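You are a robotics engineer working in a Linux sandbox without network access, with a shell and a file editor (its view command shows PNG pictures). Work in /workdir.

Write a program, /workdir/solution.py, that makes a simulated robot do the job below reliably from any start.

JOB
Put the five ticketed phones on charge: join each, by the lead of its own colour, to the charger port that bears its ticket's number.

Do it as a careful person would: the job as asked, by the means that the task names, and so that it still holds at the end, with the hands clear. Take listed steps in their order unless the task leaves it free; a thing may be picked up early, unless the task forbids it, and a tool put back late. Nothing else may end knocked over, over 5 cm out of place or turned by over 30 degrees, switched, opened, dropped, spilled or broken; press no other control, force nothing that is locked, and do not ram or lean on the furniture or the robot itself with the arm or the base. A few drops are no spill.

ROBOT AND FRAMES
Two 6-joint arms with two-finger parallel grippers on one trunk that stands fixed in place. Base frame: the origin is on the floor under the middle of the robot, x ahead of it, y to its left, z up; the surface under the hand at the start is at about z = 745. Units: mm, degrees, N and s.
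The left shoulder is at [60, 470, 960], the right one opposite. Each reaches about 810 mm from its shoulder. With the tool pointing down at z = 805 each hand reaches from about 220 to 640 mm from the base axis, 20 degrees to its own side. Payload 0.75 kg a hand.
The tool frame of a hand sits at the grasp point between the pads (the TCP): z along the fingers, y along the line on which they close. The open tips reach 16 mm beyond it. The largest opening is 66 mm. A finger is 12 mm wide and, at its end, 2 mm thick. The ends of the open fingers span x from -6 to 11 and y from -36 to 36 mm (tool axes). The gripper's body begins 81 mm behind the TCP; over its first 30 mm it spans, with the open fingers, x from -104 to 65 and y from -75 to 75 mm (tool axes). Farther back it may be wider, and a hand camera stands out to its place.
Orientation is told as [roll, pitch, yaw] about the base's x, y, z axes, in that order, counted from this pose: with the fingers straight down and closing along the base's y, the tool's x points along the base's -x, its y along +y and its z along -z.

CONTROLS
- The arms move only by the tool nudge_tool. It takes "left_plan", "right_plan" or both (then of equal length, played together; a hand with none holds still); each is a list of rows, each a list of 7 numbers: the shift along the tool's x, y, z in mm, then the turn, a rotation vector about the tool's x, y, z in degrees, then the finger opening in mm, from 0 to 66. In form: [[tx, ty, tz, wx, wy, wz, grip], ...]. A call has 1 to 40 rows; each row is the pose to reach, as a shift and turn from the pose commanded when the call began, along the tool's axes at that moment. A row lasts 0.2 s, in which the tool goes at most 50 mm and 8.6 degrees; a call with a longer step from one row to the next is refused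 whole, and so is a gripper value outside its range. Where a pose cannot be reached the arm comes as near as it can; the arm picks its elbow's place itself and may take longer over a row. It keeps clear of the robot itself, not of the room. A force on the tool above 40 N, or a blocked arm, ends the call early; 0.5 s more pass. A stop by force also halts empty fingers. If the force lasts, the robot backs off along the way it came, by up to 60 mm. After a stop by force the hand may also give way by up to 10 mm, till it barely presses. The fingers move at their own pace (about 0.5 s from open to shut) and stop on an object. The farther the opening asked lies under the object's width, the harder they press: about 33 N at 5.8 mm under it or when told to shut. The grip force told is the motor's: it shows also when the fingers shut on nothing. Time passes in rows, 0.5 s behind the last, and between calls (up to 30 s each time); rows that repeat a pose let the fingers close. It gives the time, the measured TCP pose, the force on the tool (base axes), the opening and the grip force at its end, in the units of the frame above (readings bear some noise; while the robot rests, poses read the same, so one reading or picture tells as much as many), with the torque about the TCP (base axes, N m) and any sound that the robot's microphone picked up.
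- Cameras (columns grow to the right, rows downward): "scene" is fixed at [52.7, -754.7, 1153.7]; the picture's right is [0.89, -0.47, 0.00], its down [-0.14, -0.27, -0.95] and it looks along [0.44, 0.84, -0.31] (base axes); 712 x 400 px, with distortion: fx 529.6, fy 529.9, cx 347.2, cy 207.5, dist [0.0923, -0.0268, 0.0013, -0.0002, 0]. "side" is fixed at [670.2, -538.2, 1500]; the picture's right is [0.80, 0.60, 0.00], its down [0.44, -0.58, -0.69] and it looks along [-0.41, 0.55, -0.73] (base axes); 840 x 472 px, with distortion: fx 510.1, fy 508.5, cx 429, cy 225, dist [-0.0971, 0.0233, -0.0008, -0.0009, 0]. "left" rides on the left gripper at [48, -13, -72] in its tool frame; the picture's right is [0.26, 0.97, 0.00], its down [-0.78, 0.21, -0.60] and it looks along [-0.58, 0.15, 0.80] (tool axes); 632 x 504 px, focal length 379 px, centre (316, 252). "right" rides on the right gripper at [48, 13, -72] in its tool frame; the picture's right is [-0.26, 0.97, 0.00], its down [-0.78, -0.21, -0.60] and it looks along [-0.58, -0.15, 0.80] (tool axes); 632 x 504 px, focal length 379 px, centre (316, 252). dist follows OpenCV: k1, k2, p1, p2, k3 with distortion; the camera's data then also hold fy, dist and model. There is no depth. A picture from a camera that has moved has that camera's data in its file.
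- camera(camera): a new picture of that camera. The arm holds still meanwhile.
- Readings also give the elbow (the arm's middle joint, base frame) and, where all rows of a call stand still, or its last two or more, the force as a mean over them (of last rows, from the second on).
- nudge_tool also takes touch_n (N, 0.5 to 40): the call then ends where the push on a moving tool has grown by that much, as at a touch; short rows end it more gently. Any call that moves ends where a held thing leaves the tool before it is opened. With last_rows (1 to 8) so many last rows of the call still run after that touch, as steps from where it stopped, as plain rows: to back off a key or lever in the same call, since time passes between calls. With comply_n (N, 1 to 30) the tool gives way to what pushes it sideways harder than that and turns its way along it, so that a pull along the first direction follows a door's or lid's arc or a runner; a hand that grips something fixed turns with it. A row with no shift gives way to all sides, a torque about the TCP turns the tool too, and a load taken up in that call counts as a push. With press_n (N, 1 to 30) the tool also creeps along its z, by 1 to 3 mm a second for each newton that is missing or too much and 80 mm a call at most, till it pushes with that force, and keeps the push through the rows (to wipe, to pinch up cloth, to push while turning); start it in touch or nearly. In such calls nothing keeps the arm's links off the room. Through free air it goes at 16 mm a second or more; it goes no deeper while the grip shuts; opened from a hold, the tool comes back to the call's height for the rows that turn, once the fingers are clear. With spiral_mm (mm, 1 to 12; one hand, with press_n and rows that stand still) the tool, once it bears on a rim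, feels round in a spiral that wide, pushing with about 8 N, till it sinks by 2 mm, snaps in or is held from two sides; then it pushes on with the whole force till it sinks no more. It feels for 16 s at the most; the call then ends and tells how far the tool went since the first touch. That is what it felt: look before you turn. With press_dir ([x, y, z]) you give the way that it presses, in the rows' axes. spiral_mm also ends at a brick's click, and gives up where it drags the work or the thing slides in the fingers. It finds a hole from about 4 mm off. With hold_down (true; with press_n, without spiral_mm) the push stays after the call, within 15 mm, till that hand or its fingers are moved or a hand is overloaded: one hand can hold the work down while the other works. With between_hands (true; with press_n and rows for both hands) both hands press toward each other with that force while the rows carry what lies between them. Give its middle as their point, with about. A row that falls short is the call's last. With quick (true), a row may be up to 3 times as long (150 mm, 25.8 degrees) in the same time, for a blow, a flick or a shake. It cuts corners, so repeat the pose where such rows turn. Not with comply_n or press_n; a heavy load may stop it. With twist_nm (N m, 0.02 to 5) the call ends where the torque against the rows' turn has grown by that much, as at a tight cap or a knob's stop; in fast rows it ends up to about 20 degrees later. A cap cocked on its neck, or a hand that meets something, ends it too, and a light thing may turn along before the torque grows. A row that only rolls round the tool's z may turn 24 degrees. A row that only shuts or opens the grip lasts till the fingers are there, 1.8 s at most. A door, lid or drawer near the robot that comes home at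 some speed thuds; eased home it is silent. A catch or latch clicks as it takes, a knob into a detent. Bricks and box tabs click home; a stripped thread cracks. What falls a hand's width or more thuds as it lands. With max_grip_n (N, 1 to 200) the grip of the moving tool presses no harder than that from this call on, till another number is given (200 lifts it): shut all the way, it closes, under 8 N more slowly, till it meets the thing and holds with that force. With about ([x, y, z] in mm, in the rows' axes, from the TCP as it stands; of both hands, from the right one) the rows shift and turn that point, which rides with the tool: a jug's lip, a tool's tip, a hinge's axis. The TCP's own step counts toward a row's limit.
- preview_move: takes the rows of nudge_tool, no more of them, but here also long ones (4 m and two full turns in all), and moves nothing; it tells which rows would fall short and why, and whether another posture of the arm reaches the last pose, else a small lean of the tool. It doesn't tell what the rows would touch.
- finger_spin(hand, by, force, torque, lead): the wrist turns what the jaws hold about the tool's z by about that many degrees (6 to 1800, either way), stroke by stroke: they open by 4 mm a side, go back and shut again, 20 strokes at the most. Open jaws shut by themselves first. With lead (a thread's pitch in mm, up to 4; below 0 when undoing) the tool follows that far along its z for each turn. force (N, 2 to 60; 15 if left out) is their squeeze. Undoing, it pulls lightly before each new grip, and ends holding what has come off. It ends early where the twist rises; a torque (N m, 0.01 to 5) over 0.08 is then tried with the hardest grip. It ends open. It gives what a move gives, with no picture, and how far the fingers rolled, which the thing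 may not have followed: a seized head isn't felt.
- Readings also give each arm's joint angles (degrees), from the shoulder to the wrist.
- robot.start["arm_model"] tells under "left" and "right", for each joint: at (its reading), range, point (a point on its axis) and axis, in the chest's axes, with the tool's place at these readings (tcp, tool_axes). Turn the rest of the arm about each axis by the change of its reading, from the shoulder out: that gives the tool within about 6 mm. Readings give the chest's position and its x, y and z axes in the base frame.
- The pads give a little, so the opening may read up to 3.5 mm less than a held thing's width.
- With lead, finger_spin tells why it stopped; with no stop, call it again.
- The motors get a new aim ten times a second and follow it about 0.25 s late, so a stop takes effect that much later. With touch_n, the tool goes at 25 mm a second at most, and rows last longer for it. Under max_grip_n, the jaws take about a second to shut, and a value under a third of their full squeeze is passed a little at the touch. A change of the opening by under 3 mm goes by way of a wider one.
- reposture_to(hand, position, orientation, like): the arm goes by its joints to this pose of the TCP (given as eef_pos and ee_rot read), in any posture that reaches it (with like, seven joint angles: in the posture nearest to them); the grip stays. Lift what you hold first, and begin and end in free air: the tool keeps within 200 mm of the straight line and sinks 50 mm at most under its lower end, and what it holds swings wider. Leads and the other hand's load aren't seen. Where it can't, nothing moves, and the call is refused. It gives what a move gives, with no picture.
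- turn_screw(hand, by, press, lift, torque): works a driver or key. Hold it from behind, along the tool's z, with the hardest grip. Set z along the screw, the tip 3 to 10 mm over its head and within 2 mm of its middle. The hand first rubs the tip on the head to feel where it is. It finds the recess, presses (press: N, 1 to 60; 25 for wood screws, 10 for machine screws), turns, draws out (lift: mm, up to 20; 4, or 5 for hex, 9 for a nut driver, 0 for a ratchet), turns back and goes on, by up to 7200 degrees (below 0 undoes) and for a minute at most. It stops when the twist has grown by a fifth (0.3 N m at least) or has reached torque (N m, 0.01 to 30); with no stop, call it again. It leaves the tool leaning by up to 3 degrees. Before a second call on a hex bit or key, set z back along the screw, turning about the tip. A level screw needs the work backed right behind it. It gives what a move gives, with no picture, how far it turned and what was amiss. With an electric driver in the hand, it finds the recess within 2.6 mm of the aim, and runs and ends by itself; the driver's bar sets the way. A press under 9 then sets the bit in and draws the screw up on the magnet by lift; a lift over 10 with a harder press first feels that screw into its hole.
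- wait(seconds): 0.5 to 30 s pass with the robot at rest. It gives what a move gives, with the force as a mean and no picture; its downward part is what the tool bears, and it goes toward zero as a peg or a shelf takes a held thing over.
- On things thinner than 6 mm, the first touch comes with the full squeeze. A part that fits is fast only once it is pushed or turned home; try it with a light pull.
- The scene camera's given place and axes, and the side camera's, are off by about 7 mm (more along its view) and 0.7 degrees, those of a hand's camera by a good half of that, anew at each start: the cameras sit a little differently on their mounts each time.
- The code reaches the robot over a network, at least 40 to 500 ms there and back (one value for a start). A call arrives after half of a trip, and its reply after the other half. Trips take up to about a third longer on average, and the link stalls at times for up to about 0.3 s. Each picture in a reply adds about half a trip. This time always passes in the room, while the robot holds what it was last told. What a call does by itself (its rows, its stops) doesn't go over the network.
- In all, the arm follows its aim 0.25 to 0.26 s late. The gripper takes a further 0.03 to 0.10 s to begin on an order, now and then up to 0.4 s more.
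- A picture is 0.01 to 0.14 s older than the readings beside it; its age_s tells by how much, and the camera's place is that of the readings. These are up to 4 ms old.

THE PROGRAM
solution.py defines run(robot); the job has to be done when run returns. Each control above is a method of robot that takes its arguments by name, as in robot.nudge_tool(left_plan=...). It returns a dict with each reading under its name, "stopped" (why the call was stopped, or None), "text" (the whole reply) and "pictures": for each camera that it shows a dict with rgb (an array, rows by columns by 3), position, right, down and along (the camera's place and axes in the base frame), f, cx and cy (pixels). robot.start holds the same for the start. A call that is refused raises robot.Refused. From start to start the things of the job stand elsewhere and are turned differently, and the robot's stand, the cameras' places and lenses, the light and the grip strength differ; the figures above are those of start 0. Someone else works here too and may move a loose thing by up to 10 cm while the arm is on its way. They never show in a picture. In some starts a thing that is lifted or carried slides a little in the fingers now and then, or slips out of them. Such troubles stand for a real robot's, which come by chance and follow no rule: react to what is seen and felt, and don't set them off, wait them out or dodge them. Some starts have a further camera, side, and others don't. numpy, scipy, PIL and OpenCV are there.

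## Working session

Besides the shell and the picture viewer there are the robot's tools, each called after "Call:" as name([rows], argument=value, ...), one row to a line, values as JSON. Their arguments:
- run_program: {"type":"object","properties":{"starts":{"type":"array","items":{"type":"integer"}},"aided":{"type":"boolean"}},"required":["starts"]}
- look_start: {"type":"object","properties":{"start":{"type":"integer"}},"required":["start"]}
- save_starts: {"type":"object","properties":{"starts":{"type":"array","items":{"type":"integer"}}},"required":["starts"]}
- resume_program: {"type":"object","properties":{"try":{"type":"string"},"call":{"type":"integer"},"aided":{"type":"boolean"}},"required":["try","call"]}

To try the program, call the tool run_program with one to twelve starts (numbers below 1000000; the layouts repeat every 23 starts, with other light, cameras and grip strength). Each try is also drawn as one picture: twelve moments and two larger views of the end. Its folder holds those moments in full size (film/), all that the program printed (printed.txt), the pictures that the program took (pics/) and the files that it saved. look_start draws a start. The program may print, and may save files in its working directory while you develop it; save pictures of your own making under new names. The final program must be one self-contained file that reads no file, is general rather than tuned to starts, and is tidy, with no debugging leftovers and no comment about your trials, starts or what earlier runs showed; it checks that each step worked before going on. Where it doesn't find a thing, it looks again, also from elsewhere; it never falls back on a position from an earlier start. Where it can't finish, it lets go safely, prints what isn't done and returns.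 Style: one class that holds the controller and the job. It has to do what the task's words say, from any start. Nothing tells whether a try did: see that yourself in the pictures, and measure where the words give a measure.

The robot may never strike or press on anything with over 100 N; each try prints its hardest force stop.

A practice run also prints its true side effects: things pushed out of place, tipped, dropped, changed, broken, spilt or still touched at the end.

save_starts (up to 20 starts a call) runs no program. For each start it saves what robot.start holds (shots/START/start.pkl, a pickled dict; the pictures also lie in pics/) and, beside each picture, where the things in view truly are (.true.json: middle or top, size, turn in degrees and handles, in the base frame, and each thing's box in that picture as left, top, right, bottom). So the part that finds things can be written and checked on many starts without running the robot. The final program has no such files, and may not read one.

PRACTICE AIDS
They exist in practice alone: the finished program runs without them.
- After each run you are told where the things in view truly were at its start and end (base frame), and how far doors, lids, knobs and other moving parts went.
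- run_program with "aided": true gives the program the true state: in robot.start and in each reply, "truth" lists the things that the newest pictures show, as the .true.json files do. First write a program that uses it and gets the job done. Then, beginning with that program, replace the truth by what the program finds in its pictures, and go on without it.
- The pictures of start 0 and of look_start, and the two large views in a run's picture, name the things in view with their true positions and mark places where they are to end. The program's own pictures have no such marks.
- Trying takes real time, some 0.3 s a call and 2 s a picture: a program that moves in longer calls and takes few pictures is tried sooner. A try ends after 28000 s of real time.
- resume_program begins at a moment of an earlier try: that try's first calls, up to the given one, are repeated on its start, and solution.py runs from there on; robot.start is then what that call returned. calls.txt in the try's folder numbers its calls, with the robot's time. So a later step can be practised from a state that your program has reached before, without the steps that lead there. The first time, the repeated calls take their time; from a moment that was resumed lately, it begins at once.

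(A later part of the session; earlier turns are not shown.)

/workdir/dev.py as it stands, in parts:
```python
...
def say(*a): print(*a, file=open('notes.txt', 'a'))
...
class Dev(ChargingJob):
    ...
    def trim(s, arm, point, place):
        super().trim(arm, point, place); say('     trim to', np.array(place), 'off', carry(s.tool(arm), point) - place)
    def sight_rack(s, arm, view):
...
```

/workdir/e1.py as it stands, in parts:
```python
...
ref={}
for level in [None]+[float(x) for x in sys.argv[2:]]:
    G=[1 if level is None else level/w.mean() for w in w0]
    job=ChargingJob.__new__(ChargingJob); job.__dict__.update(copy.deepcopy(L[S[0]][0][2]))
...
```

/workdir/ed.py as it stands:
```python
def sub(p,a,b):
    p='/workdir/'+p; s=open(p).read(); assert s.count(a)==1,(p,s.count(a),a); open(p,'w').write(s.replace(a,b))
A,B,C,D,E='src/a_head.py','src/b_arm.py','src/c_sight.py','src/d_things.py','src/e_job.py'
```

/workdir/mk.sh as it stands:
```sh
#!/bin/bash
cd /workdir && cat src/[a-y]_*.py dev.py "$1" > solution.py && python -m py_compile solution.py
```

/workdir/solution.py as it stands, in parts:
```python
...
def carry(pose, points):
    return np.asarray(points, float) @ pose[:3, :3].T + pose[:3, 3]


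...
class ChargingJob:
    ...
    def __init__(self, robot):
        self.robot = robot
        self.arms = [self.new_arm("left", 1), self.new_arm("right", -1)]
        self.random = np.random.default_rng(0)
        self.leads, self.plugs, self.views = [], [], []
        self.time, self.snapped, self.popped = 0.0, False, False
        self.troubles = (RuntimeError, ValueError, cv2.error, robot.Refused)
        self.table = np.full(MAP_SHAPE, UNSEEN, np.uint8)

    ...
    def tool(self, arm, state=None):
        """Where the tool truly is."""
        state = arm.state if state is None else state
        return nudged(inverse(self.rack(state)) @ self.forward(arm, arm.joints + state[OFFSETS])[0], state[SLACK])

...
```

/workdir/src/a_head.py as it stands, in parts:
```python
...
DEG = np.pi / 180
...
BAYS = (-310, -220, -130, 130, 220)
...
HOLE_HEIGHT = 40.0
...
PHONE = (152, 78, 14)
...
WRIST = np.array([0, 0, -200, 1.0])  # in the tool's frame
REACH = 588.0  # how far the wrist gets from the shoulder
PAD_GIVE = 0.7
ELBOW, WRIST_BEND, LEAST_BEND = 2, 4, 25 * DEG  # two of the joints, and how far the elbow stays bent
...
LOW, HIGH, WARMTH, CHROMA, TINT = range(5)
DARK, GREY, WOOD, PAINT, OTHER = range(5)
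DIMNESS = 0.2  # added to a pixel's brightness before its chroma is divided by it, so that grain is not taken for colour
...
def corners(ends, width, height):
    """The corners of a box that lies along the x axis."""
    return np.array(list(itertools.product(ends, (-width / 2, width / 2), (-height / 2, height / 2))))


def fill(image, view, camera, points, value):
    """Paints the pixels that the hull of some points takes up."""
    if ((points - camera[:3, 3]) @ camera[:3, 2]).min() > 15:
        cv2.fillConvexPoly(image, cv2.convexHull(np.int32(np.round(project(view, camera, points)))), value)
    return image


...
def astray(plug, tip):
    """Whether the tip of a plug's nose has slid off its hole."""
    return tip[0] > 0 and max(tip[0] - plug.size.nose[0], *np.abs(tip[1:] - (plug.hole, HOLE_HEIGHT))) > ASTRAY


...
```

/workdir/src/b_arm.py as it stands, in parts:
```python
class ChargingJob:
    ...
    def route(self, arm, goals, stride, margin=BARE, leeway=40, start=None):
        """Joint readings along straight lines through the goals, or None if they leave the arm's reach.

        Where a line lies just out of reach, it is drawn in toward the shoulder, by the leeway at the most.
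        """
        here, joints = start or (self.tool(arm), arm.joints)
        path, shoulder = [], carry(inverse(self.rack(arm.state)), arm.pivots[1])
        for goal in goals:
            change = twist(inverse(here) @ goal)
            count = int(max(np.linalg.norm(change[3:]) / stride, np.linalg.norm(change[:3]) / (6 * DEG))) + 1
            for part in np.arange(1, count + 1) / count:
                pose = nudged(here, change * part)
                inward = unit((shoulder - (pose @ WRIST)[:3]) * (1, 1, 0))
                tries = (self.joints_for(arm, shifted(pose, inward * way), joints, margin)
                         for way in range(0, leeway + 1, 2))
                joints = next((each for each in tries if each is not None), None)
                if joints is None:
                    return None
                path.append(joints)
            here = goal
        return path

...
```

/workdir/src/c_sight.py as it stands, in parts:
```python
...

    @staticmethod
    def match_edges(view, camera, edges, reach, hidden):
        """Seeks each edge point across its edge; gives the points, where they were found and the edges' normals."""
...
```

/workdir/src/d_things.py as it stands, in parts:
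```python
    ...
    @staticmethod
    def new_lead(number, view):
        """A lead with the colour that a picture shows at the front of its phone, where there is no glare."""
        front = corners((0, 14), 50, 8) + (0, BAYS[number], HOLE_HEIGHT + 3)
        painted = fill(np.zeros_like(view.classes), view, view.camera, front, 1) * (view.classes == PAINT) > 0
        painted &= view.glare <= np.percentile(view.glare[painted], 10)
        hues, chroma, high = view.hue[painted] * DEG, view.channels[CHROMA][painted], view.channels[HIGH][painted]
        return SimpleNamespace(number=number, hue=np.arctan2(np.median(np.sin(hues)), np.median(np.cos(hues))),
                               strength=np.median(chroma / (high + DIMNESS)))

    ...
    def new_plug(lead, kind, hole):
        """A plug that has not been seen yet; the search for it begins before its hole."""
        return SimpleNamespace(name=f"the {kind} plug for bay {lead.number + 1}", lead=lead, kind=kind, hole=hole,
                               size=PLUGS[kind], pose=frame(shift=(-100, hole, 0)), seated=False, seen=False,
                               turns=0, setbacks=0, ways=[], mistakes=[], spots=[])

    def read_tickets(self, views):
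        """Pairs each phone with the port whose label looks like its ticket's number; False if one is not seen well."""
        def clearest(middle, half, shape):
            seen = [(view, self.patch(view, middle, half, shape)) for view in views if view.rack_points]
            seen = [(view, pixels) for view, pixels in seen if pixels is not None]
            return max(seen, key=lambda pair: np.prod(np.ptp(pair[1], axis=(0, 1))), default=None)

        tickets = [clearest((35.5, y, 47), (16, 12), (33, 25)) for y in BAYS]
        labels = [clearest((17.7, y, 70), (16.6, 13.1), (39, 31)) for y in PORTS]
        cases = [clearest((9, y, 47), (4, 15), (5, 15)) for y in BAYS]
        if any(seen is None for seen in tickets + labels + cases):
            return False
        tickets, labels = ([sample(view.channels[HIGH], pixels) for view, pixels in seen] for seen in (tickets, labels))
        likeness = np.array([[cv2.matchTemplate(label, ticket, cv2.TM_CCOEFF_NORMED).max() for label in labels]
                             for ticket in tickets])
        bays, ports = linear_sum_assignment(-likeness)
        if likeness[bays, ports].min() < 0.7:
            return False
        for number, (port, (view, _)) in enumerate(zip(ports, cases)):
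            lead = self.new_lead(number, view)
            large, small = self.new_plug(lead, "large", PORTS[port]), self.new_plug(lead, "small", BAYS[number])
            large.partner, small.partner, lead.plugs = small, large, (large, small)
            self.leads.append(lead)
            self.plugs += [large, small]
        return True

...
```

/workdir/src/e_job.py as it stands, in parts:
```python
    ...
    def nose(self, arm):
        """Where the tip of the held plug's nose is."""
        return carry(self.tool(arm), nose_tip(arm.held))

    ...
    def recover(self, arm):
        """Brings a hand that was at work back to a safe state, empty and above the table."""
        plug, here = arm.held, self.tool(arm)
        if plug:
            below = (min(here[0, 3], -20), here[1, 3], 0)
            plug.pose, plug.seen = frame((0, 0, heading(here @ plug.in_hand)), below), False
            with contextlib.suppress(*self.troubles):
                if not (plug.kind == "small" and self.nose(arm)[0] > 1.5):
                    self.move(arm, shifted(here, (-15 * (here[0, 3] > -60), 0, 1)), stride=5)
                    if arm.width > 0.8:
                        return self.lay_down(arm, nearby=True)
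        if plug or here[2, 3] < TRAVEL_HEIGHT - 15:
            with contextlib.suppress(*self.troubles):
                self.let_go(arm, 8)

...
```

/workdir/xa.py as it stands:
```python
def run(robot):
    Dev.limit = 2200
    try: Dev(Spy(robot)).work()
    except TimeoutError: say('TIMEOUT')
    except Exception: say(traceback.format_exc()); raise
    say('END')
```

```bash
cd /workdir && cat > p4.py <<'EOF'
from ed import *
sub(A, '''REACH = 588.0  # how far the wrist gets from the shoulder
''', '''REACH, LOWEST_WRIST = 588.0, 62.0  # how far the wrist gets from the shoulder, and how near it may come to the table
''')
sub(B, '''                if joints is None:
                    return None
''', '''                if joints is None or (pose @ WRIST)[2] < LOWEST_WRIST:
                    return None
''')
sub(E, '''                if not (plug.kind == "small" and self.nose(arm)[0] > 1.5):
''', '''                if plug.kind == "large" or self.nose(arm)[0] < 1.5 or astray(plug, self.nose(arm)):
''')
EOF
python p4.py
sed -i 's|G=\[1 if level is None else level/w.mean() for w in w0\]|G=[1 if level is None else l/w.mean() for w,l in zip(w0,level or (0,0))]|; s|\[float(x) for x in sys.argv\[2:\]\]|[[float(y) for y in x.split(",")] for x in sys.argv[2:]]|' e1.py
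(python e1.py 023_start26 235,120 225,60 > tmp/e1a.txt 2>&1 & python e1.py 023_start23 235,120 120,235 > tmp/e1b.txt 2>&1; wait); cat tmp/e1a.txt tmp/e1b.txt
```

```text
LEVEL None white [125. 124. 115. 122. 121. 112.] mount [-0.1  3.4 -1.  -1.6  3.6 -2.1] rack [187, 106, 94, 118, 97, 46, 133, 108, 47, 121, 85, 39, 102, 167, 160, 113, 53]
   tickets True [0, 31, -62, 62, -31] [(-92, 0.44), (128, 0.41), (-138, 0.57), (45, 0.65), (1, 0.56)]
   plugs ['0.95/0.6', '0.89/0.4', '0.84/0.4', '0.93/0.2', '0.86/0.2', '0.95/0.3', '0.91/0.5', '0.81/0.5', '0.85/0.9', '0.86/0.7']
   held 13 diff [0. 0. 0.] unseen []
   seats ['1.0/0.8', '1.0/-', '1.0/-0.1', '1.0/0.7', '1.0/0.1', '1.0/2.2', '1.0/1.2', '1.0/0.9', '1.0/0.3', '1.0/0.3', '1.0/0.5']
LEVEL [235.0, 120.0] white [241. 239. 222. 123. 122. 113.] mount [-0.1  3.4 -1.  -1.6  3.6 -2.2] rack [183, 90, 89, 113, 97, 45, 133, 106, 52, 125, 84, 40, 101, 170, 163, 103, 49]
   tickets True [0, 31, -62, 62, -31] [(-91, 0.44), (128, 0.41), (-138, 0.57), (61, 0.55), (1, 0.57)]
   plugs ['0.95/0.4', '0.86/0.8', '0.84/0.7', '0.93/0.4', '0.89/0.7', '0.97/0.1', '0.81/0.6', '0.71/0.5', '0.84/3.6', '0.86/0.7']
   held 13 diff [0.13 0.73 1.72] unseen []
   seats ['1.0/0.7', '1.0/0.1', '1.0/0.1', '1.0/0.5', '1.0/0.2', '1.0/2.6', '1.0/1.4', '1.0/1.0', '1.0/0.6', '1.0/-3.6', '1.0/0.1']
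LEVEL [225.0, 60.0] white [231. 229. 213.  61.  61.  56.] mount [-0.1  3.4 -1.  -1.6  3.6 -2.1] rack [191, 93, 91, 118, 92, 49, 133, 112, 50, 128, 85, 39, 103, 156, 165, 102, 53]
   tickets True [0, 31, -62, 62, -31] [(-92, 0.44), (128, 0.41), (-138, 0.57), (61, 0.57), (1, 0.57)]
   plugs ['0.93/0.7', '0.84/0.7', '0.84/0.6', '0.93/0.5', '0.87/0.6', '0.96/0.4', '0.33/57.1', '0.82/53.4', '0.85/3.6', '0.89/0.7']
   held 13 diff [0.23 1.51 1.86] unseen []
   seats ['1.0/1.2', '1.0/0.0', '1.0/0.2', '1.0/0.6', '1.0/0.2', '1.0/2.7', '1.0/1.4', '1.0/0.8', '1.0/0.7', '1.0/-3.1', '1.0/0.3']
LEVEL None white [ 72.  70.  68. 136. 143. 143.] mount [-6.  -3.8  3.6 -0.6 -1.4  3.7] rack [161, 106, 69, 109, 85, 38, 203, 117, 103, 124, 84, 43, 98, 129, 144, 82, 45]
   tickets True [0, 31, -62, 62, -31] [(-91, 0.42), (129, 0.4), (-138, 0.55), (44, 0.68), (1, 0.59)]
   plugs ['0.94/0.6', '0.92/0.5', '0.90/0.6', '0.78/0.3', '0.90/0.4', '0.88/1.0', '0.88/0.9', '0.81/1.0', '0.96/0.3', '0.92/0.3']
   held 15 diff [0. 0. 0.] unseen []
   seats ['1.0/1.6', '1.0/1.3', '1.0/1.4', '1.0/-0.1', '1.0/0.4', '1.0/0.4', '1.0/0.1', '1.0/0.4', '1.0/0.9', '1.0/1.2']
LEVEL [235.0, 120.0] white [223. 219. 212. 116. 121. 122.] mount [-6.  -3.8  3.6 -0.6 -1.4  3.7] rack [160, 109, 71, 105, 92, 43, 206, 121, 100, 125, 85, 39, 98, 127, 141, 84, 37]
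   tickets True [0, 31, -62, 62, -31] [(-91, 0.42), (129, 0.41), (-138, 0.55), (62, 0.55), (1, 0.62)]
   plugs ['0.93/0.5', '0.91/0.5', '0.89/0.8', '0.78/0.7', '0.92/0.4', '0.90/0.9', 'NONE', 'NONE', '0.93/0.5', '0.95/0.2']
   held 15 diff [0.33 0.68 2.31] unseen []
   seats ['1.0/1.6', '1.0/1.3', '1.0/1.3', '1.0/-0.1', '1.0/0.5', '1.0/0.4', '1.0/-0.0', '1.0/0.6', '1.0/0.9', '1.0/0.9']
LEVEL [120.0, 235.0] white [114. 111. 108. 227. 238. 239.] mount [-6.  -3.8  3.6 -0.5 -1.4  3.7] rack [167, 109, 68, 111, 90, 39, 192, 114, 98, 127, 88, 40, 96, 132, 141, 84, 40]
   tickets True [0, 31, -62, 62, -31] [(-91, 0.43), (129, 0.41), (-139, 0.55), (44, 0.68), (1, 0.59)]
   plugs ['0.92/0.4', '0.89/0.4', '0.92/0.7', '0.80/0.5', '0.86/0.4', '0.85/0.5', '0.89/0.9', '0.83/0.5', '0.93/0.3', '0.91/0.5']
   held 15 diff [0.1  0.49 2.48] unseen []
   seats ['1.0/1.5', '1.0/1.3', '1.0/1.2', '1.0/-0.0', '1.0/0.6', '1.0/0.4', '1.0/0.1', '1.0/0.4', '1.0/0.8', '1.0/1.2']
```

```bash
cd /workdir && cat > p5.py <<'EOF'
from ed import *
s=open(D).read(); a=s.index('    def new_lead('); b=s.index('    @staticmethod\n    def new_plug(')
s=s[:a]+'''    def new_lead(number, views):
        """A lead with the colour that the pictures show round the front of its phone, where there is no glare."""
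        front, pixels = corners((0, 12), 50, PHONE[2]) + (0, BAYS[number], HOLE_HEIGHT), []
        for view in views:
            painted = fill(np.zeros_like(view.classes), view, view.camera, front, 1) * (view.classes == PAINT) > 0
            pixels.append([image[painted] for image in (view.hue, view.channels[CHROMA], view.channels[HIGH], view.glare)])
        *pixels, glare = np.hstack(pixels)
        hues, chroma, high = np.array(pixels)[:, glare <= np.percentile(glare, 3)]
        hue = np.arctan2(np.median(np.sin(hues * DEG)), np.median(np.cos(hues * DEG)))
        return SimpleNamespace(number=number, hue=hue, strength=np.percentile(chroma / (high + DIMNESS), 70))

'''+s[b:]
open(D,'w').write(s)
sub(D, '''        cases = [clearest((9, y, 47), (4, 15), (5, 15)) for y in BAYS]
        if any(seen is None for seen in tickets + labels + cases):''', '''        if any(seen is None for seen in tickets + labels):''')
sub(D, '''        for number, (port, (view, _)) in enumerate(zip(ports, cases)):
            lead = self.new_lead(number, view)
''', '''        for number, port in enumerate(ports):
            lead = self.new_lead(number, views)
''')
sub(D, '''for view in views if view.rack_points]
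            seen''', '''for view in views]
            seen''')
EOF
python p5.py
(python e1.py 023_start26 235,120 225,60 > tmp/e1a.txt 2>&1 & python e1.py 023_start23 235,120 120,235 > tmp/e1b.txt 2>&1; wait); cat tmp/e1a.txt tmp/e1b.txt | grep -v seats
```

```text
LEVEL None white [125. 124. 115. 122. 121. 112.] mount [-0.1  3.4 -1.  -1.6  3.6 -2.1] rack [187, 106, 94, 118, 97, 46, 133, 108, 47, 121, 85, 39, 102, 167, 160, 113, 53]
   tickets True [0, 31, -62, 62, -31] [(-92, 0.44), (128, 0.41), (-138, 0.57), (45, 0.66), (1, 0.57)]
   plugs ['0.93/0.6', '0.87/0.6', '0.85/0.4', '0.93/0.1', '0.86/0.6', '0.93/0.4', '0.92/0.5', '0.81/0.5', '0.90/0.8', '0.85/0.6']
   held 13 diff [0. 0. 0.] unseen []
LEVEL [235.0, 120.0] white [241. 239. 222. 123. 122. 113.] mount [-0.1  3.4 -1.  -1.6  3.6 -2.2] rack [183, 90, 89, 113, 97, 45, 133, 106, 52, 125, 84, 40, 101, 170, 163, 103, 49]
   tickets True [0, 31, -62, 62, -31] [(-91, 0.44), (128, 0.41), (-138, 0.58), (42, 0.55), (2, 0.57)]
   plugs ['0.95/0.5', '0.84/0.7', '0.85/0.7', '0.95/0.5', '0.89/0.6', '0.93/0.1', '0.89/0.1', '0.80/1.1', '0.84/1.2', '0.88/0.6']
   held 13 diff [0.18 0.37 0.44] unseen []
LEVEL [225.0, 60.0] white [231. 229. 213.  61.  61.  56.] mount [-0.1  3.4 -1.  -1.6  3.6 -2.1] rack [191, 93, 91, 118, 92, 49, 133, 112, 50, 128, 85, 39, 103, 156, 165, 102, 53]
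   tickets True [0, 31, -62, 62, -31] [(-92, 0.44), (128, 0.41), (-138, 0.58), (42, 0.56), (1, 0.58)]
   plugs ['0.94/0.7', '0.86/0.3', '0.84/0.6', '0.94/0.5', '0.87/0.7', '0.94/0.5', '0.87/0.1', '0.77/0.8', '0.84/0.3', '0.85/0.6']
   held 13 diff [0.13 0.54 0.9 ] unseen []
LEVEL None white [ 72.  70.  68. 136. 143. 143.] mount [-6.  -3.8  3.6 -0.6 -1.4  3.7] rack [161, 106, 69, 109, 85, 38, 203, 117, 103, 124, 84, 43, 98, 129, 144, 82, 45]
   tickets True [0, 31, -62, 62, -31] [(-92, 0.43), (129, 0.41), (-138, 0.55), (44, 0.7), (1, 0.61)]
   plugs ['0.92/0.5', '0.89/0.5', '0.91/0.7', '0.80/0.5', '0.90/0.4', '0.89/1.1', '0.88/1.0', '0.81/0.8', '0.95/0.3', '0.91/0.5']
   held 15 diff [0. 0. 0.] unseen []
LEVEL [235.0, 120.0] white [223. 219. 212. 116. 121. 122.] mount [-6.  -3.8  3.6 -0.6 -1.4  3.7] rack [160, 109, 71, 105, 92, 43, 206, 121, 100, 125, 85, 39, 98, 127, 141, 84, 37]
   tickets True [0, 31, -62, 62, -31] [(-92, 0.43), (129, 0.41), (-138, 0.55), (42, 0.61), (2, 0.62)]
   plugs ['0.89/0.4', '0.89/0.5', '0.92/1.0', '0.79/0.2', '0.92/0.3', '0.87/0.8', '0.90/0.3', '0.86/0.8', '0.95/0.6', '0.95/0.2']
   held 15 diff [0.15 0.93 2.16] unseen []
LEVEL [120.0, 235.0] white [114. 111. 108. 227. 238. 239.] mount [-6.  -3.8  3.6 -0.5 -1.4  3.7] rack [167, 109, 68, 111, 90, 39, 192, 114, 98, 127, 88, 40, 96, 132, 141, 84, 40]
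   tickets True [0, 31, -62, 62, -31] [(-91, 0.43), (129, 0.41), (-139, 0.55), (44, 0.7), (1, 0.61)]
   plugs ['0.93/0.3', '0.90/0.5', '0.92/0.7', '0.77/0.5', '0.86/0.5', '0.86/1.2', '0.92/0.9', '0.84/0.7', '0.97/0.3', '0.92/0.6']
   held 15 diff [0.11 0.61 1.74] unseen []
```

```bash
cd /workdir && python - <<'EOF'
from ed import *
sub(D, '''            pixels.append([image[painted] for image in (view.hue, view.channels[CHROMA], view.channels[HIGH], view.glare)])
        *pixels, glare = np.hstack(pixels)
        hues, chroma, high = np.array(pixels)[:, glare <= np.percentile(glare, 3)]
        hue = np.arctan2(np.median(np.sin(hues * DEG)), np.median(np.cos(hues * DEG)))
        return SimpleNamespace(number=number, hue=hue, strength=np.percentile(chroma / (high + DIMNESS), 70))
''', '''            strengths = view.channels[CHROMA] / (view.channels[HIGH] + DIMNESS)
            pixels.append([image[painted] for image in (view.hue * DEG, strengths, view.glare)])
        hues, strengths, glare = np.hstack(pixels)
        clear = glare <= np.percentile(glare, 3)
        return SimpleNamespace(number=number, strength=np.percentile(strengths[clear], 70),
                               hue=np.arctan2(np.median(np.sin(hues[clear])), np.median(np.cos(hues[clear]))))
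''')
sub(B, "self.troubles = (RuntimeError, ValueError, cv2.error, robot.Refused)", "self.troubles = (RuntimeError, ValueError, IndexError, cv2.error, robot.Refused)")
EOF
awk 'length>120{print FILENAME": "FNR}' src/*; python e1.py 023_start33 | grep -v seats
python - <<'EOF'
import re
s=open('/workdir/dev.py').read()
s=s.replace("say('     trim to', np.array(place), 'off', carry(s.tool(arm), point) - place)","say('     trim to', np.array(place), 'off', carry(s.tool(arm), point) - place, 'fr', (arm.friction[:3] / DEG * 100).round())")
open('/workdir/dev.py','w').write(s)
EOF
./mk.sh xa.py && python -c "import ast;ast.parse(open('solution.py').read())" && cp -r src tmp/src_024
```

```text
LEVEL None white [112. 120. 117. 135. 139. 131.] mount [ 2.  -0.9  0.5 -3.3 -0.  -5.8] rack [221, 111, 128, 132, 101, 50, 147, 115, 22, 124, 82, 46, 108, 170, 168, 107, 53]
   tickets True [0, 31, -62, 62, -31] [(-91, 0.43), (128, 0.41), (-138, 0.57), (44, 0.66), (1, 0.57)]
   plugs ['0.95/0.5', '0.88/2.3', '0.87/0.4', '0.93/0.6', '0.92/0.9', '0.98/0.8', '0.90/0.9', '0.93/1.2', '0.86/0.2', '0.86/0.8']
   held 15 diff [0. 0. 0.] unseen []
```

Call:
run_program(starts=[25,28,29,31,32,34,35,36,37,40,42,56], aided=true)

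```text
start 25: the program ran to its end; ended at 993 s after 648 calls; force stops 0; side effects: none; picture: runs/024_start25/film.png
truly, at the start (base frame, mm): red lead middle [301.0, -35.0, 749.0]; large red plug middle [400.0, 26.0, 749.0], turned -77.0 degrees; small red plug middle [440.0, -19.0, 749.0], turned -80.0 degrees; yellow lead middle [359.0, -283.0, 747.0]; large yellow plug middle [483.0, -245.0, 749.0], turned -85.0 degrees; small yellow plug middle [488.0, -297.0, 749.0], turned -85.0 degrees; blue lead middle [299.0, 313.0, 747.0]; large blue plug middle [427.0, 292.0, 749.0], turned -111.0 degrees; small blue plug middle [408.0, 243.0, 749.0], turned -111.0 degrees; green lead middle [302.0, 144.0, 747.0]; large green plug middle [419.0, 198.0, 749.0], turned -77.0 degrees; small green plug middle [430.0, 148.0, 749.0], turned -77.0 degrees; purple lead middle [314.0, -67.0, 747.0]; large purple plug middle [443.0, -75.0, 749.0], turned -101.0 degrees; small purple plug middle [429.0, -125.0, 749.0], turned -107.0 degrees; red phone middle [600.0, 275.0, 785.0], turned -90.0 degrees
truly, at the end (base frame, mm): red lead middle [444.0, 146.0, 765.0]; large red plug middle [515.0, 24.0, 785.0], turned -90.0 degrees; small red plug middle [516.0, 274.0, 785.0], turned 91.0 degrees; yellow lead middle [401.0, 147.0, 765.0]; large yellow plug middle [515.0, 117.0, 785.0], turned 89.0 degrees; small yellow plug middle [516.0, 185.0, 784.0], turned 90.0 degrees; blue lead middle [405.0, -64.0, 764.0]; large blue plug middle [516.0, -7.0, 785.0], turned 90.0 degrees; small blue plug middle [516.0, -75.0, 785.0], turned 90.0 degrees; green lead middle [429.0, -4.0, 761.0]; large green plug middle [515.0, 86.0, 784.0], turned -91.0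 degrees; small green plug middle [515.0, -164.0, 784.0], turned 85.0 degrees; purple lead middle [423.0, -97.0, 762.0]; large purple plug middle [515.0, 55.0, 785.0], turned 92.0 degrees; small purple plug middle [516.0, -254.0, 784.0], turned -92.0 degrees; stained battery middle [390.0, -480.0, 761.0], turned -90.0 degrees

start 28: the program ran to its end; ended at 907 s after 570 calls; force stops 0; side effects: none; picture: runs/024_start28/film.png
truly, at the start (base frame, mm): red lead middle [311.0, -10.0, 747.0]; large red plug middle [435.0, 26.0, 749.0], turned -86.0 degrees; small red plug middle [438.0, -26.0, 749.0], turned -86.0 degrees; yellow lead middle [375.0, -360.0, 747.0]; large yellow plug middle [466.0, -267.0, 749.0], turned -56.0 degrees; small yellow plug middle [495.0, -310.0, 749.0], turned -56.0 degrees; blue lead middle [293.0, 298.0, 747.0]; large blue plug middle [421.0, 313.0, 749.0], turned -95.0 degrees; small blue plug middle [416.0, 261.0, 749.0], turned -95.0 degrees; green lead middle [355.0, 86.0, 747.0]; large green plug middle [481.0, 114.0, 749.0], turned -89.0 degrees; small green plug middle [481.0, 62.0, 749.0], turned -89.0 degrees; purple lead middle [358.0, -115.0, 747.0]; large purple plug middle [487.0, -121.0, 749.0], turned -105.0 degrees; small purple plug middle [474.0, -172.0, 749.0], turned -105.0 degrees; green phone middle [600.0, -165.0, 785.0], turned -90.0 degrees
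truly, at the end (base frame, mm): red lead middle [426.0, 148.0, 773.0]; large red plug middle [515.0, 24.0, 785.0], turned -90.0 degrees; small red plug middle [516.0, 273.0, 785.0], turned -87.0 degrees; yellow lead middle [404.0, 138.0, 767.0]; large yellow plug middle [516.0, 117.0, 785.0], turned 90.0 degrees; small yellow plug middle [515.0, 185.0, 785.0], turned 93.0 degrees; blue lead middle [404.0, -67.0, 765.0]; large blue plug middle [516.0, -6.0, 785.0], turned 88.0 degrees; small blue plug middle [516.0, -75.0, 785.0], turned 89.0 degrees; green lead middle [413.0, -26.0, 763.0]; large green plug middle [516.0, 85.0, 785.0], turned -88.0 degrees; small green plug middle [515.0, -163.0, 785.0], turned 83.0 degrees; purple lead middle [427.0, -92.0, 763.0]; large purple plug middle [515.0, 55.0, 786.0], turned 91.0 degrees; small purple plug middle [516.0, -255.0, 785.0], turned -92.0 degrees; stained battery middle [390.0, -480.0, 761.0], turned -90.0 degrees

start 29: the program ran to its end; ended at 1448 s after 801 calls; force stops 1, the hardest at 43 N; side effects: none; picture: runs/024_start29/film.png
truly, at the start (base frame, mm): red lead middle [352.0, 51.0, 748.0]; large red plug middle [479.0, 75.0, 749.0], turned -89.0 degrees; small red plug middle [477.0, 23.0, 749.0], turned -90.0 degrees; yellow lead middle [354.0, -228.0, 748.0]; large yellow plug middle [476.0, -267.0, 749.0], turned -121.0 degrees; small yellow plug middle [453.0, -313.0, 749.0], turned -121.0 degrees; blue lead middle [355.0, 385.0, 747.0]; large blue plug middle [477.0, 343.0, 749.0], turned -120.0 degrees; small blue plug middle [451.0, 299.0, 749.0], turned -120.0 degrees; green lead middle [277.0, 84.0, 748.0]; large green plug middle [379.0, 164.0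, 749.0], turned -64.0 degrees; small green plug middle [401.0, 116.0, 749.0], turned -63.0 degrees; purple lead middle [315.0, -135.0, 748.0]; large purple plug middle [452.0, -121.0, 749.0], turned -95.0 degrees; small purple plug middle [428.0, -168.0, 749.0], turned -93.0 degrees; blue phone middle [600.0, -75.0, 785.0], turned -90.0 degrees
truly, at the end (base frame, mm): red lead middle [451.0, 169.0, 770.0]; large red plug middle [516.0, 25.0, 785.0], turned -93.0 degrees; small red plug middle [516.0, 275.0, 784.0], turned -90.0 degrees; yellow lead middle [407.0, 143.0, 764.0]; large yellow plug middle [516.0, 117.0, 785.0], turned 90.0 degrees; small yellow plug middle [516.0, 184.0, 785.0], turned 91.0 degrees; blue lead middle [394.0, -26.0, 768.0]; large blue plug middle [516.0, -7.0, 785.0], turned -90.0 degrees; small blue plug middle [516.0, -75.0, 785.0], turned 88.0 degrees; green lead middle [409.0, -38.0, 763.0]; large green plug middle [515.0, 85.0, 784.0], turned -87.0 degrees; small green plug middle [515.0, -165.0, 785.0], turned 87.0 degrees; purple lead middle [429.0, -98.0, 758.0]; large purple plug middle [515.0, 55.0, 785.0], turned 91.0 degrees; small purple plug middle [515.0, -254.0, 784.0], turned -93.0 degrees; stained battery middle [390.0, -480.0, 761.0], turned -90.0 degrees
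Setback with the large plug for bay 5: the fingers came down on something
Setback with the large plug for bay 5: the fingers came down on something
Setback with the large plug for bay 5: the fingers came down on something
Setback with the large plug for bay 5: the fingers came down on something
Setback with the large plug for bay 5: the fingers came down on something

start 31: the program ran to its end; ended at 1202 s after 645 calls; force stops 0; side effects: none; picture: runs/024_start31/film.png
truly, at the start (base frame, mm): red lead middle [348.0, 31.0, 748.0]; large red plug middle [468.0, 78.0, 749.0], turned -80.0 degrees; small red plug middle [477.0, 27.0, 749.0], turned -80.0 degrees; yellow lead middle [288.0, -316.0, 747.0]; large yellow plug middle [373.0, -219.0, 749.0], turned -53.0 degrees; small yellow plug middle [405.0, -260.0, 749.0], turned -53.0 degrees; blue lead middle [345.0, 220.0, 747.0]; large blue plug middle [442.0, 305.0, 749.0], turned -60.0 degrees; small blue plug middle [468.0, 260.0, 749.0], turned -60.0 degrees; green lead middle [272.0, 59.0, 748.0]; large green plug middle [378.0, 134.0, 749.0], turned -67.0 degrees; small green plug middle [397.0, 84.0, 749.0], turned -65.0 degrees; purple lead middle [277.0, -156.0, 747.0]; large purple plug middle [378.0, -75.0, 749.0], turned -63.0 degrees; small purple plug middle [401.0, -121.0, 749.0], turned -63.0 degrees; green phone middle [600.0, -165.0, 785.0], turned -90.0 degrees
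truly, at the end (base frame, mm): red lead middle [440.0, 131.0, 764.0]; large red plug middle [514.0, 23.0, 784.0], turned -87.0 degrees; small red plug middle [516.0, 273.0, 784.0], turned -86.0 degrees; yellow lead middle [403.0, 138.0, 768.0]; large yellow plug middle [515.0, 117.0, 785.0], turned 90.0 degrees; small yellow plug middle [516.0, 184.0, 785.0], turned 91.0 degrees; blue lead middle [393.0, -50.0, 779.0]; large blue plug middle [516.0, -7.0, 785.0], turned 89.0 degrees; small blue plug middle [514.0, -75.0, 785.0], turned -94.0 degrees; green lead middle [419.0, -8.0, 762.0]; large green plug middle [516.0, 87.0, 784.0], turned -94.0 degrees; small green plug middle [516.0, -164.0, 785.0], turned -92.0 degrees; purple lead middle [439.0, -100.0, 773.0]; large purple plug middle [516.0, 54.0, 785.0], turned 91.0 degrees; small purple plug middle [516.0, -254.0, 785.0], turned 89.0 degrees; stained battery middle [390.0, -480.0, 761.0], turned -90.0 degrees
Setback with the small plug for bay 5: the fingers did not close on it alone

start 32: the program ran to its end; ended at 972 s after 594 calls; force stops 0; side effects: none; picture: runs/024_start32/film.png
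truly, at the start (base frame, mm): red lead middle [289.0, -2.0, 747.0]; large red plug middle [387.0, 82.0, 749.0], turned -61.0 degrees; small red plug middle [412.0, 37.0, 749.0], turned -61.0 degrees; yellow lead middle [360.0, -269.0, 747.0]; large yellow plug middle [479.0, -218.0, 749.0], turned -78.0 degrees; small yellow plug middle [489.0, -269.0, 749.0], turned -78.0 degrees; blue lead middle [268.0, 272.0, 747.0]; large blue plug middle [397.0, 289.0, 749.0], turned -94.0 degrees; small blue plug middle [392.0, 237.0, 749.0], turned -94.0 degrees; green lead middle [338.0, 160.0, 747.0]; large green plug middle [465.0, 185.0, 749.0], turned -91.0 degrees; small green plug middle [464.0, 133.0, 749.0], turned -91.0 degrees; purple lead middle [349.0, -46.0, 747.0]; large purple plug middle [463.0, 23.0, 749.0], turned -94.0 degrees; small purple plug middle [460.0, -29.0, 749.0], turned -94.0 degrees; red phone middle [600.0, 275.0, 785.0], turned -90.0 degrees
truly, at the end (base frame, mm): red lead middle [420.0, 142.0, 778.0]; large red plug middle [516.0, 24.0, 785.0], turned -92.0 degrees; small red plug middle [516.0, 274.0, 785.0], turned -89.0 degrees; yellow lead middle [438.0, 81.0, 776.0]; large yellow plug middle [515.0, 117.0, 785.0], turned 90.0 degrees; small yellow plug middle [516.0, 184.0, 785.0], turned 92.0 degrees; blue lead middle [411.0, 4.0, 766.0]; large blue plug middle [516.0, -7.0, 785.0], turned -89.0 degrees; small blue plug middle [516.0, -76.0, 785.0], turned 89.0 degrees; green lead middle [438.0, -21.0, 759.0]; large green plug middle [516.0, 86.0, 785.0], turned -90.0 degrees; small green plug middle [516.0, -165.0, 785.0], turned 88.0 degrees; purple lead middle [430.0, -78.0, 778.0]; large purple plug middle [515.0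, 55.0, 785.0], turned -88.0 degrees; small purple plug middle [516.0, -254.0, 785.0], turned -94.0 degrees; stained battery middle [390.0, -480.0, 761.0], turned -90.0 degrees

start 34: the program ran to its end; ended at 1001 s after 625 calls; force stops 0; side effects: none; picture: runs/024_start34/film.png
truly, at the start (base frame, mm): red lead middle [308.0, 62.0, 747.0]; large red plug middle [430.0, 21.0, 749.0], turned -120.0 degrees; small red plug middle [404.0, -24.0, 749.0], turned -120.0 degrees; yellow lead middle [345.0, -308.0, 747.0]; large yellow plug middle [444.0, -224.0, 749.0], turned -61.0 degrees; small yellow plug middle [468.0, -270.0, 749.0], turned -61.0 degrees; blue lead middle [331.0, 281.0, 748.0]; large blue plug middle [457.0, 316.0, 749.0], turned -85.0 degrees; small blue plug middle [458.0, 264.0, 749.0], turned -85.0 degrees; green lead middle [284.0, 206.0, 748.0]; large green plug middle [407.0, 210.0, 749.0], turned -101.0 degrees; small green plug middle [409.0, 159.0, 749.0], turned -100.0 degrees; purple lead middle [348.0, -61.0, 747.0]; large purple plug middle [473.0, -93.0, 749.0], turned -116.0 degrees; small purple plug middle [450.0, -140.0, 749.0], turned -116.0 degrees; blue phone middle [600.0, -75.0, 785.0], turned -90.0 degrees
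truly, at the end (base frame, mm): red lead middle [444.0, 146.0, 767.0]; large red plug middle [516.0, 24.0, 785.0], turned -91.0 degrees; small red plug middle [515.0, 274.0, 785.0], turned -83.0 degrees; yellow lead middle [400.0, 146.0, 762.0]; large yellow plug middle [516.0, 117.0, 785.0], turned -90.0 degrees; small yellow plug middle [516.0, 185.0, 785.0], turned 91.0 degrees; blue lead middle [427.0, -22.0, 766.0]; large blue plug middle [516.0, -7.0, 785.0], turned 90.0 degrees; small blue plug middle [515.0, -76.0, 785.0], turned -89.0 degrees; green lead middle [441.0, -35.0, 765.0]; large green plug middle [516.0, 85.0, 785.0], turned 94.0 degrees; small green plug middle [516.0, -164.0, 785.0], turned 88.0 degrees; purple lead middle [429.0, -91.0, 758.0]; large purple plug middle [516.0, 55.0, 785.0], turned 91.0 degrees; small purple plug middle [516.0, -254.0, 784.0], turned -94.0 degrees; stained battery middle [390.0, -480.0, 761.0], turned -90.0 degrees

start 35: the program ran to its end; ended at 1485 s after 772 calls; force stops 0; side effects: none; picture: runs/024_start35/film.png
truly, at the start (base frame, mm): red lead middle [347.0, -48.0, 747.0]; large red plug middle [466.0, 0.0, 749.0], turned -80.0 degrees; small red plug middle [476.0, -51.0, 749.0], turned -80.0 degrees; yellow lead middle [349.0, -353.0, 747.0]; large yellow plug middle [451.0, -272.0, 749.0], turned -63.0 degrees; small yellow plug middle [474.0, -319.0, 749.0], turned -63.0 degrees; blue lead middle [327.0, 217.0, 748.0]; large blue plug middle [428.0, 294.0, 749.0], turned -70.0 degrees; small blue plug middle [454.0, 249.0, 749.0], turned -67.0 degrees; green lead middle [318.0, 171.0, 748.0]; large green plug middle [446.0, 151.0, 749.0], turned -110.0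 degrees; small green plug middle [427.0, 103.0, 749.0], turned -110.0 degrees; purple lead middle [343.0, -156.0, 747.0]; large purple plug middle [471.0, -134.0, 749.0], turned -92.0 degrees; small purple plug middle [469.0, -186.0, 749.0], turned -92.0 degrees; green phone middle [600.0, -215.0, 785.0], turned -90.0 degrees
truly, at the end (base frame, mm): red lead middle [437.0, 94.0, 764.0]; large red plug middle [516.0, -26.0, 785.0], turned -91.0 degrees; small red plug middle [516.0, 224.0, 785.0], turned -89.0 degrees; yellow lead middle [432.0, 38.0, 765.0]; large yellow plug middle [515.0, 67.0, 785.0], turned 91.0 degrees; small yellow plug middle [516.0, 134.0, 785.0], turned 91.0 degrees; blue lead middle [429.0, -43.0, 760.0]; large blue plug middle [515.0, -57.0, 785.0], turned 88.0 degrees; small blue plug middle [516.0, -124.0, 785.0], turned 90.0 degrees; green lead middle [435.0, -108.0, 770.0]; large green plug middle [516.0, 36.0, 785.0], turned -90.0 degrees; small green plug middle [516.0, -214.0, 785.0], turned -91.0 degrees; purple lead middle [426.0, -135.0, 766.0]; large purple plug middle [516.0, 5.0, 785.0], turned -89.0 degrees; small purple plug middle [515.0, -304.0, 785.0], turned -94.0 degrees; stained battery middle [390.0, -530.0, 761.0], turned -90.0 degrees
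Setback with the small plug for bay 2: it no longer lies where it lay
Setback with the large plug for bay 4: the fingers did not close on it alone
Setback with the large plug for bay 4: the fingers came down on something

start 36: the program ran to its end; ended at 956 s after 625 calls; force stops 0; side effects: none; picture: runs/024_start36/film.png
truly, at the start (base frame, mm): red lead middle [287.0, -28.0, 747.0]; large red plug middle [410.0, 10.0, 749.0], turned -84.0 degrees; small red plug middle [415.0, -41.0, 749.0], turned -84.0 degrees; yellow lead middle [359.0, -286.0, 747.0]; large yellow plug middle [441.0, -186.0, 749.0], turned -51.0 degrees; small yellow plug middle [474.0, -227.0, 749.0], turned -51.0 degrees; blue lead middle [271.0, 198.0, 747.0]; large blue plug middle [385.0, 260.0, 749.0], turned -73.0 degrees; small blue plug middle [399.0, 210.0, 749.0], turned -73.0 degrees; green lead middle [271.0, 107.0, 747.0]; large green plug middle [394.0, 145.0, 749.0], turned -84.0 degrees; small green plug middle [399.0, 93.0, 749.0], turned -84.0 degrees; purple lead middle [334.0, -127.0, 747.0]; large purple plug middle [456.0, -84.0, 749.0], turned -82.0 degrees; small purple plug middle [463.0, -135.0, 749.0], turned -82.0 degrees; red phone middle [600.0, 275.0, 785.0], turned -90.0 degrees
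truly, at the end (base frame, mm): red lead middle [443.0, 151.0, 767.0]; large red plug middle [516.0, 24.0, 785.0], turned -91.0 degrees; small red plug middle [516.0, 274.0, 785.0], turned -89.0 degrees; yellow lead middle [403.0, 138.0, 767.0]; large yellow plug middle [516.0, 117.0, 785.0], turned 90.0 degrees; small yellow plug middle [515.0, 184.0, 784.0], turned 92.0 degrees; blue lead middle [391.0, -38.0, 769.0]; large blue plug middle [516.0, -8.0, 785.0], turned -88.0 degrees; small blue plug middle [514.0, -76.0, 785.0], turned 90.0 degrees; green lead middle [405.0, -37.0, 763.0]; large green plug middle [516.0, 86.0, 785.0], turned -89.0 degrees; small green plug middle [515.0, -165.0, 785.0], turned -95.0 degrees; purple lead middle [434.0, -91.0, 759.0]; large purple plug middle [516.0, 55.0, 785.0], turned 91.0 degrees; small purple plug middle [516.0, -255.0, 785.0], turned -91.0 degrees; stained battery middle [390.0, -480.0, 761.0], turned -90.0 degrees

start 37: the program ran to its end; ended at 902 s after 542 calls; force stops 0; side effects: none; picture: runs/024_start37/film.png
truly, at the start (base frame, mm): red lead middle [295.0, -5.0, 747.0]; large red plug middle [424.0, 9.0, 749.0], turned -96.0 degrees; small red plug middle [418.0, -43.0, 749.0], turned -96.0 degrees; yellow lead middle [295.0, -313.0, 747.0]; large yellow plug middle [386.0, -221.0, 749.0], turned -56.0 degrees; small yellow plug middle [415.0, -264.0, 749.0], turned -56.0 degrees; blue lead middle [281.0, 351.0, 747.0]; large blue plug middle [407.0, 320.0, 749.0], turned -115.0 degrees; small blue plug middle [384.0, 273.0, 749.0], turned -115.0 degrees; green lead middle [318.0, 243.0, 747.0]; large green plug middle [444.0, 218.0, 749.0], turned -113.0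 degrees; small green plug middle [424.0, 170.0, 749.0], turned -113.0 degrees; purple lead middle [326.0, -104.0, 747.0]; large purple plug middle [453.0, -129.0, 749.0], turned -113.0 degrees; small purple plug middle [433.0, -177.0, 749.0], turned -113.0 degrees; green phone middle [600.0, -165.0, 785.0], turned -90.0 degrees
truly, at the end (base frame, mm): red lead middle [434.0, 135.0, 765.0]; large red plug middle [516.0, 24.0, 785.0], turned -91.0 degrees; small red plug middle [516.0, 274.0, 784.0], turned -86.0 degrees; yellow lead middle [399.0, 143.0, 770.0]; large yellow plug middle [515.0, 117.0, 785.0], turned 91.0 degrees; small yellow plug middle [515.0, 185.0, 785.0], turned 91.0 degrees; blue lead middle [394.0, -37.0, 768.0]; large blue plug middle [516.0, -8.0, 785.0], turned -88.0 degrees; small blue plug middle [516.0, -76.0, 785.0], turned 90.0 degrees; green lead middle [425.0, -8.0, 765.0]; large green plug middle [516.0, 86.0, 785.0], turned -91.0 degrees; small green plug middle [516.0, -165.0, 785.0], turned 89.0 degrees; purple lead middle [417.0, -102.0, 769.0]; large purple plug middle [516.0, 54.0, 785.0], turned -89.0 degrees; small purple plug middle [515.0, -254.0, 785.0], turned -93.0 degrees; stained battery middle [390.0, -480.0, 761.0], turned -90.0 degrees

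start 40: the program ran to its end; ended at 921 s after 593 calls; force stops 0; side effects: none; picture: runs/024_start40/film.png
truly, at the start (base frame, mm): red lead middle [343.0, 37.0, 748.0]; large red plug middle [473.0, 42.0, 749.0], turned -100.0 degrees; small red plug middle [462.0, -9.0, 749.0], turned -98.0 degrees; yellow lead middle [332.0, -292.0, 747.0]; large yellow plug middle [458.0, -261.0, 749.0], turned -88.0 degrees; small yellow plug middle [460.0, -313.0, 749.0], turned -88.0 degrees; blue lead middle [377.0, 368.0, 747.0]; large blue plug middle [507.0, 363.0, 749.0], turned -104.0 degrees; small blue plug middle [494.0, 313.0, 749.0], turned -104.0 degrees; green lead middle [309.0, 81.0, 748.0]; large green plug middle [406.0, 166.0, 749.0], turned -58.0 degrees; small green plug middle [431.0, 121.0, 749.0], turned -65.0 degrees; purple lead middle [354.0, -158.0, 747.0]; large purple plug middle [464.0, -90.0, 749.0], turned -70.0 degrees; small purple plug middle [482.0, -140.0, 749.0], turned -70.0 degrees; blue phone middle [600.0, -75.0, 785.0], turned -90.0 degrees
truly, at the end (base frame, mm): red lead middle [433.0, 143.0, 759.0]; large red plug middle [515.0, 25.0, 784.0], turned -93.0 degrees; small red plug middle [515.0, 273.0, 784.0], turned -85.0 degrees; yellow lead middle [403.0, 139.0, 768.0]; large yellow plug middle [516.0, 117.0, 785.0], turned 90.0 degrees; small yellow plug middle [516.0, 184.0, 785.0], turned 91.0 degrees; blue lead middle [393.0, -43.0, 778.0]; large blue plug middle [516.0, -7.0, 785.0], turned 89.0 degrees; small blue plug middle [516.0, -75.0, 785.0], turned -90.0 degrees; green lead middle [405.0, -40.0, 763.0]; large green plug middle [515.0, 85.0, 785.0], turned -89.0 degrees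; small green plug middle [516.0, -165.0, 785.0], turned -91.0 degrees; purple lead middle [424.0, -90.0, 757.0]; large purple plug middle [516.0, 54.0, 785.0], turned 92.0 degrees; small purple plug middle [515.0, -253.0, 783.0], turned -104.0 degrees; stained battery middle [390.0, -480.0, 761.0], turned -90.0 degrees

start 42: the program ran to its end; ended at 2220 s after 1299 calls; force stops 0; side effects: none; picture: runs/024_start42/film.png
truly, at the start (base frame, mm): red lead middle [332.0, 43.0, 749.0]; large red plug middle [459.0, 65.0, 749.0], turned -89.0 degrees; small red plug middle [458.0, 18.0, 749.0], turned -93.0 degrees; yellow lead middle [285.0, -248.0, 747.0]; large yellow plug middle [394.0, -179.0, 749.0], turned -69.0 degrees; small yellow plug middle [413.0, -227.0, 749.0], turned -69.0 degrees; blue lead middle [322.0, 264.0, 747.0]; large blue plug middle [426.0, 340.0, 749.0], turned -66.0 degrees; small blue plug middle [448.0, 293.0, 749.0], turned -66.0 degrees; green lead middle [337.0, 126.0, 748.0]; large green plug middle [445.0, 200.0, 749.0], turned -63.0 degrees; small green plug middle [463.0, 150.0, 749.0], turned -66.0 degrees; purple lead middle [318.0, -6.0, 748.0]; large purple plug middle [440.0, -39.0, 749.0], turned -117.0 degrees; small purple plug middle [420.0, -89.0, 749.0], turned -111.0 degrees; yellow phone middle [600.0, 185.0, 785.0], turned -90.0 degrees
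truly, at the end (base frame, mm): red lead middle [454.0, 125.0, 772.0]; large red plug middle [514.0, 25.0, 784.0], turned -97.0 degrees; small red plug middle [516.0, 274.0, 785.0], turned -87.0 degrees; yellow lead middle [400.0, 141.0, 767.0]; large yellow plug middle [515.0, 117.0, 785.0], turned 89.0 degrees; small yellow plug middle [515.0, 184.0, 785.0], turned 94.0 degrees; blue lead middle [404.0, -65.0, 762.0]; large blue plug middle [516.0, -7.0, 785.0], turned 88.0 degrees; small blue plug middle [514.0, -76.0, 785.0], turned 89.0 degrees; green lead middle [453.0, 1.0, 770.0]; large green plug middle [516.0, 86.0, 785.0], turned -90.0 degrees; small green plug middle [515.0, -162.0, 785.0], turned 81.0 degrees; purple lead middle [447.0, -62.0, 770.0]; large purple plug middle [516.0, 56.0, 785.0], turned -94.0 degrees; small purple plug middle [515.0, -253.0, 785.0], turned -97.0 degrees; stained battery middle [390.0, -480.0, 761.0], turned -90.0 degrees
Setback with the large plug for bay 1: the left hand did not get to its place
Setback with the large plug for bay 1: the fingers came down on something
Setback with the large plug for bay 5: no hand reaches it
Setback with the large plug for bay 5: no hand reaches it
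Setback with the large plug for bay 5: no hand reaches it
Setback with the large plug for bay 5: no hand reaches it
Setback with the large plug for bay 5: no hand reaches it
Setback with the large plug for bay 5: no hand reaches it
Setback with the large plug for bay 5: no hand reaches it
Setback with the large plug for bay 5: no hand reaches it
Setback with the large plug for bay 5: no hand reaches it
Setback with the large plug for bay 5: no hand reaches it
Setback with the large plug for bay 5: no hand reaches it
Setback with the large plug for bay 5: no hand reaches it
Setback with the large plug for bay 5: no hand reaches it
Setback with the large plug for bay 5: no hand reaches it
Setback with the large plug for bay 5: no hand reaches it
Setback with the large plug for bay 5: no hand reaches it
Setback with the large plug for bay 5: no hand reaches it
Setback with the large plug for bay 5: no hand reaches it
Setback with the large plug for bay 5: no hand reaches it
Setback with the large plug for bay 5: no hand reaches it
Setback with the large plug for bay 5: no hand reaches it
Setback with the large plug for bay 5: no hand reaches it
Setback with the large plug for bay 5: no hand reaches it
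Setback with the large plug for bay 5: no hand reaches it
Setback with the large plug for bay 5: no hand reaches it
Setback with the large plug for bay 5: no hand reaches it
Setback with the large plug for bay 5: no hand reaches it
Setback with the large plug for bay 5: no hand reaches it

start 56: the program ran to its end; ended at 1341 s after 777 calls; force stops 0; side effects: none; picture: runs/024_start56/film.png
truly, at the start (base frame, mm): red lead middle [299.0, 95.0, 747.0]; large red plug middle [385.0, 192.0, 749.0], turned -53.0 degrees; small red plug middle [416.0, 150.0, 749.0], turned -53.0 degrees; yellow lead middle [348.0, -207.0, 747.0]; large yellow plug middle [465.0, -151.0, 749.0], turned -76.0 degrees; small yellow plug middle [477.0, -201.0, 749.0], turned -76.0 degrees; blue lead middle [335.0, 452.0, 747.0]; large blue plug middle [462.0, 424.0, 749.0], turned -114.0 degrees; small blue plug middle [440.0, 377.0, 749.0], turned -114.0 degrees; green lead middle [341.0, 333.0, 747.0]; large green plug middle [467.0, 304.0, 749.0], turned -115.0 degrees; small green plug middle [445.0, 257.0, 749.0], turned -115.0 degrees; purple lead middle [314.0, -69.0, 747.0]; large purple plug middle [424.0, -1.0, 749.0], turned -70.0 degrees; small purple plug middle [442.0, -50.0, 749.0], turned -70.0 degrees; blue phone middle [600.0, 25.0, 785.0], turned -90.0 degrees
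truly, at the end (base frame, mm): red lead middle [429.0, 244.0, 774.0]; large red plug middle [516.0, 124.0, 785.0], turned -92.0 degrees; small red plug middle [515.0, 374.0, 784.0], turned -85.0 degrees; yellow lead middle [404.0, 225.0, 769.0]; large yellow plug middle [515.0, 217.0, 785.0], turned 89.0 degrees; small yellow plug middle [516.0, 283.0, 785.0], turned 96.0 degrees; blue lead middle [391.0, 54.0, 764.0]; large blue plug middle [516.0, 92.0, 785.0], turned -88.0 degrees; small blue plug middle [515.0, 26.0, 785.0], turned -91.0 degrees; green lead middle [410.0, 57.0, 758.0]; large green plug middle [516.0, 185.0, 785.0], turned -88.0 degrees; small green plug middle [516.0, -65.0, 785.0], turned 88.0 degrees; purple lead middle [418.0, -1.0, 766.0]; large purple plug middle [515.0, 155.0, 785.0], turned -89.0 degrees; small purple plug middle [516.0, -154.0, 785.0], turned -91.0 degrees; stained battery middle [390.0, -380.0, 761.0], turned -90.0 degrees
Setback with the small plug for bay 5: the fingers did not close on it alone
Setback with the small plug for bay 5: the fingers did not close on it alone
Setback with the large plug for bay 1: the fingers did not close on it alone
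```

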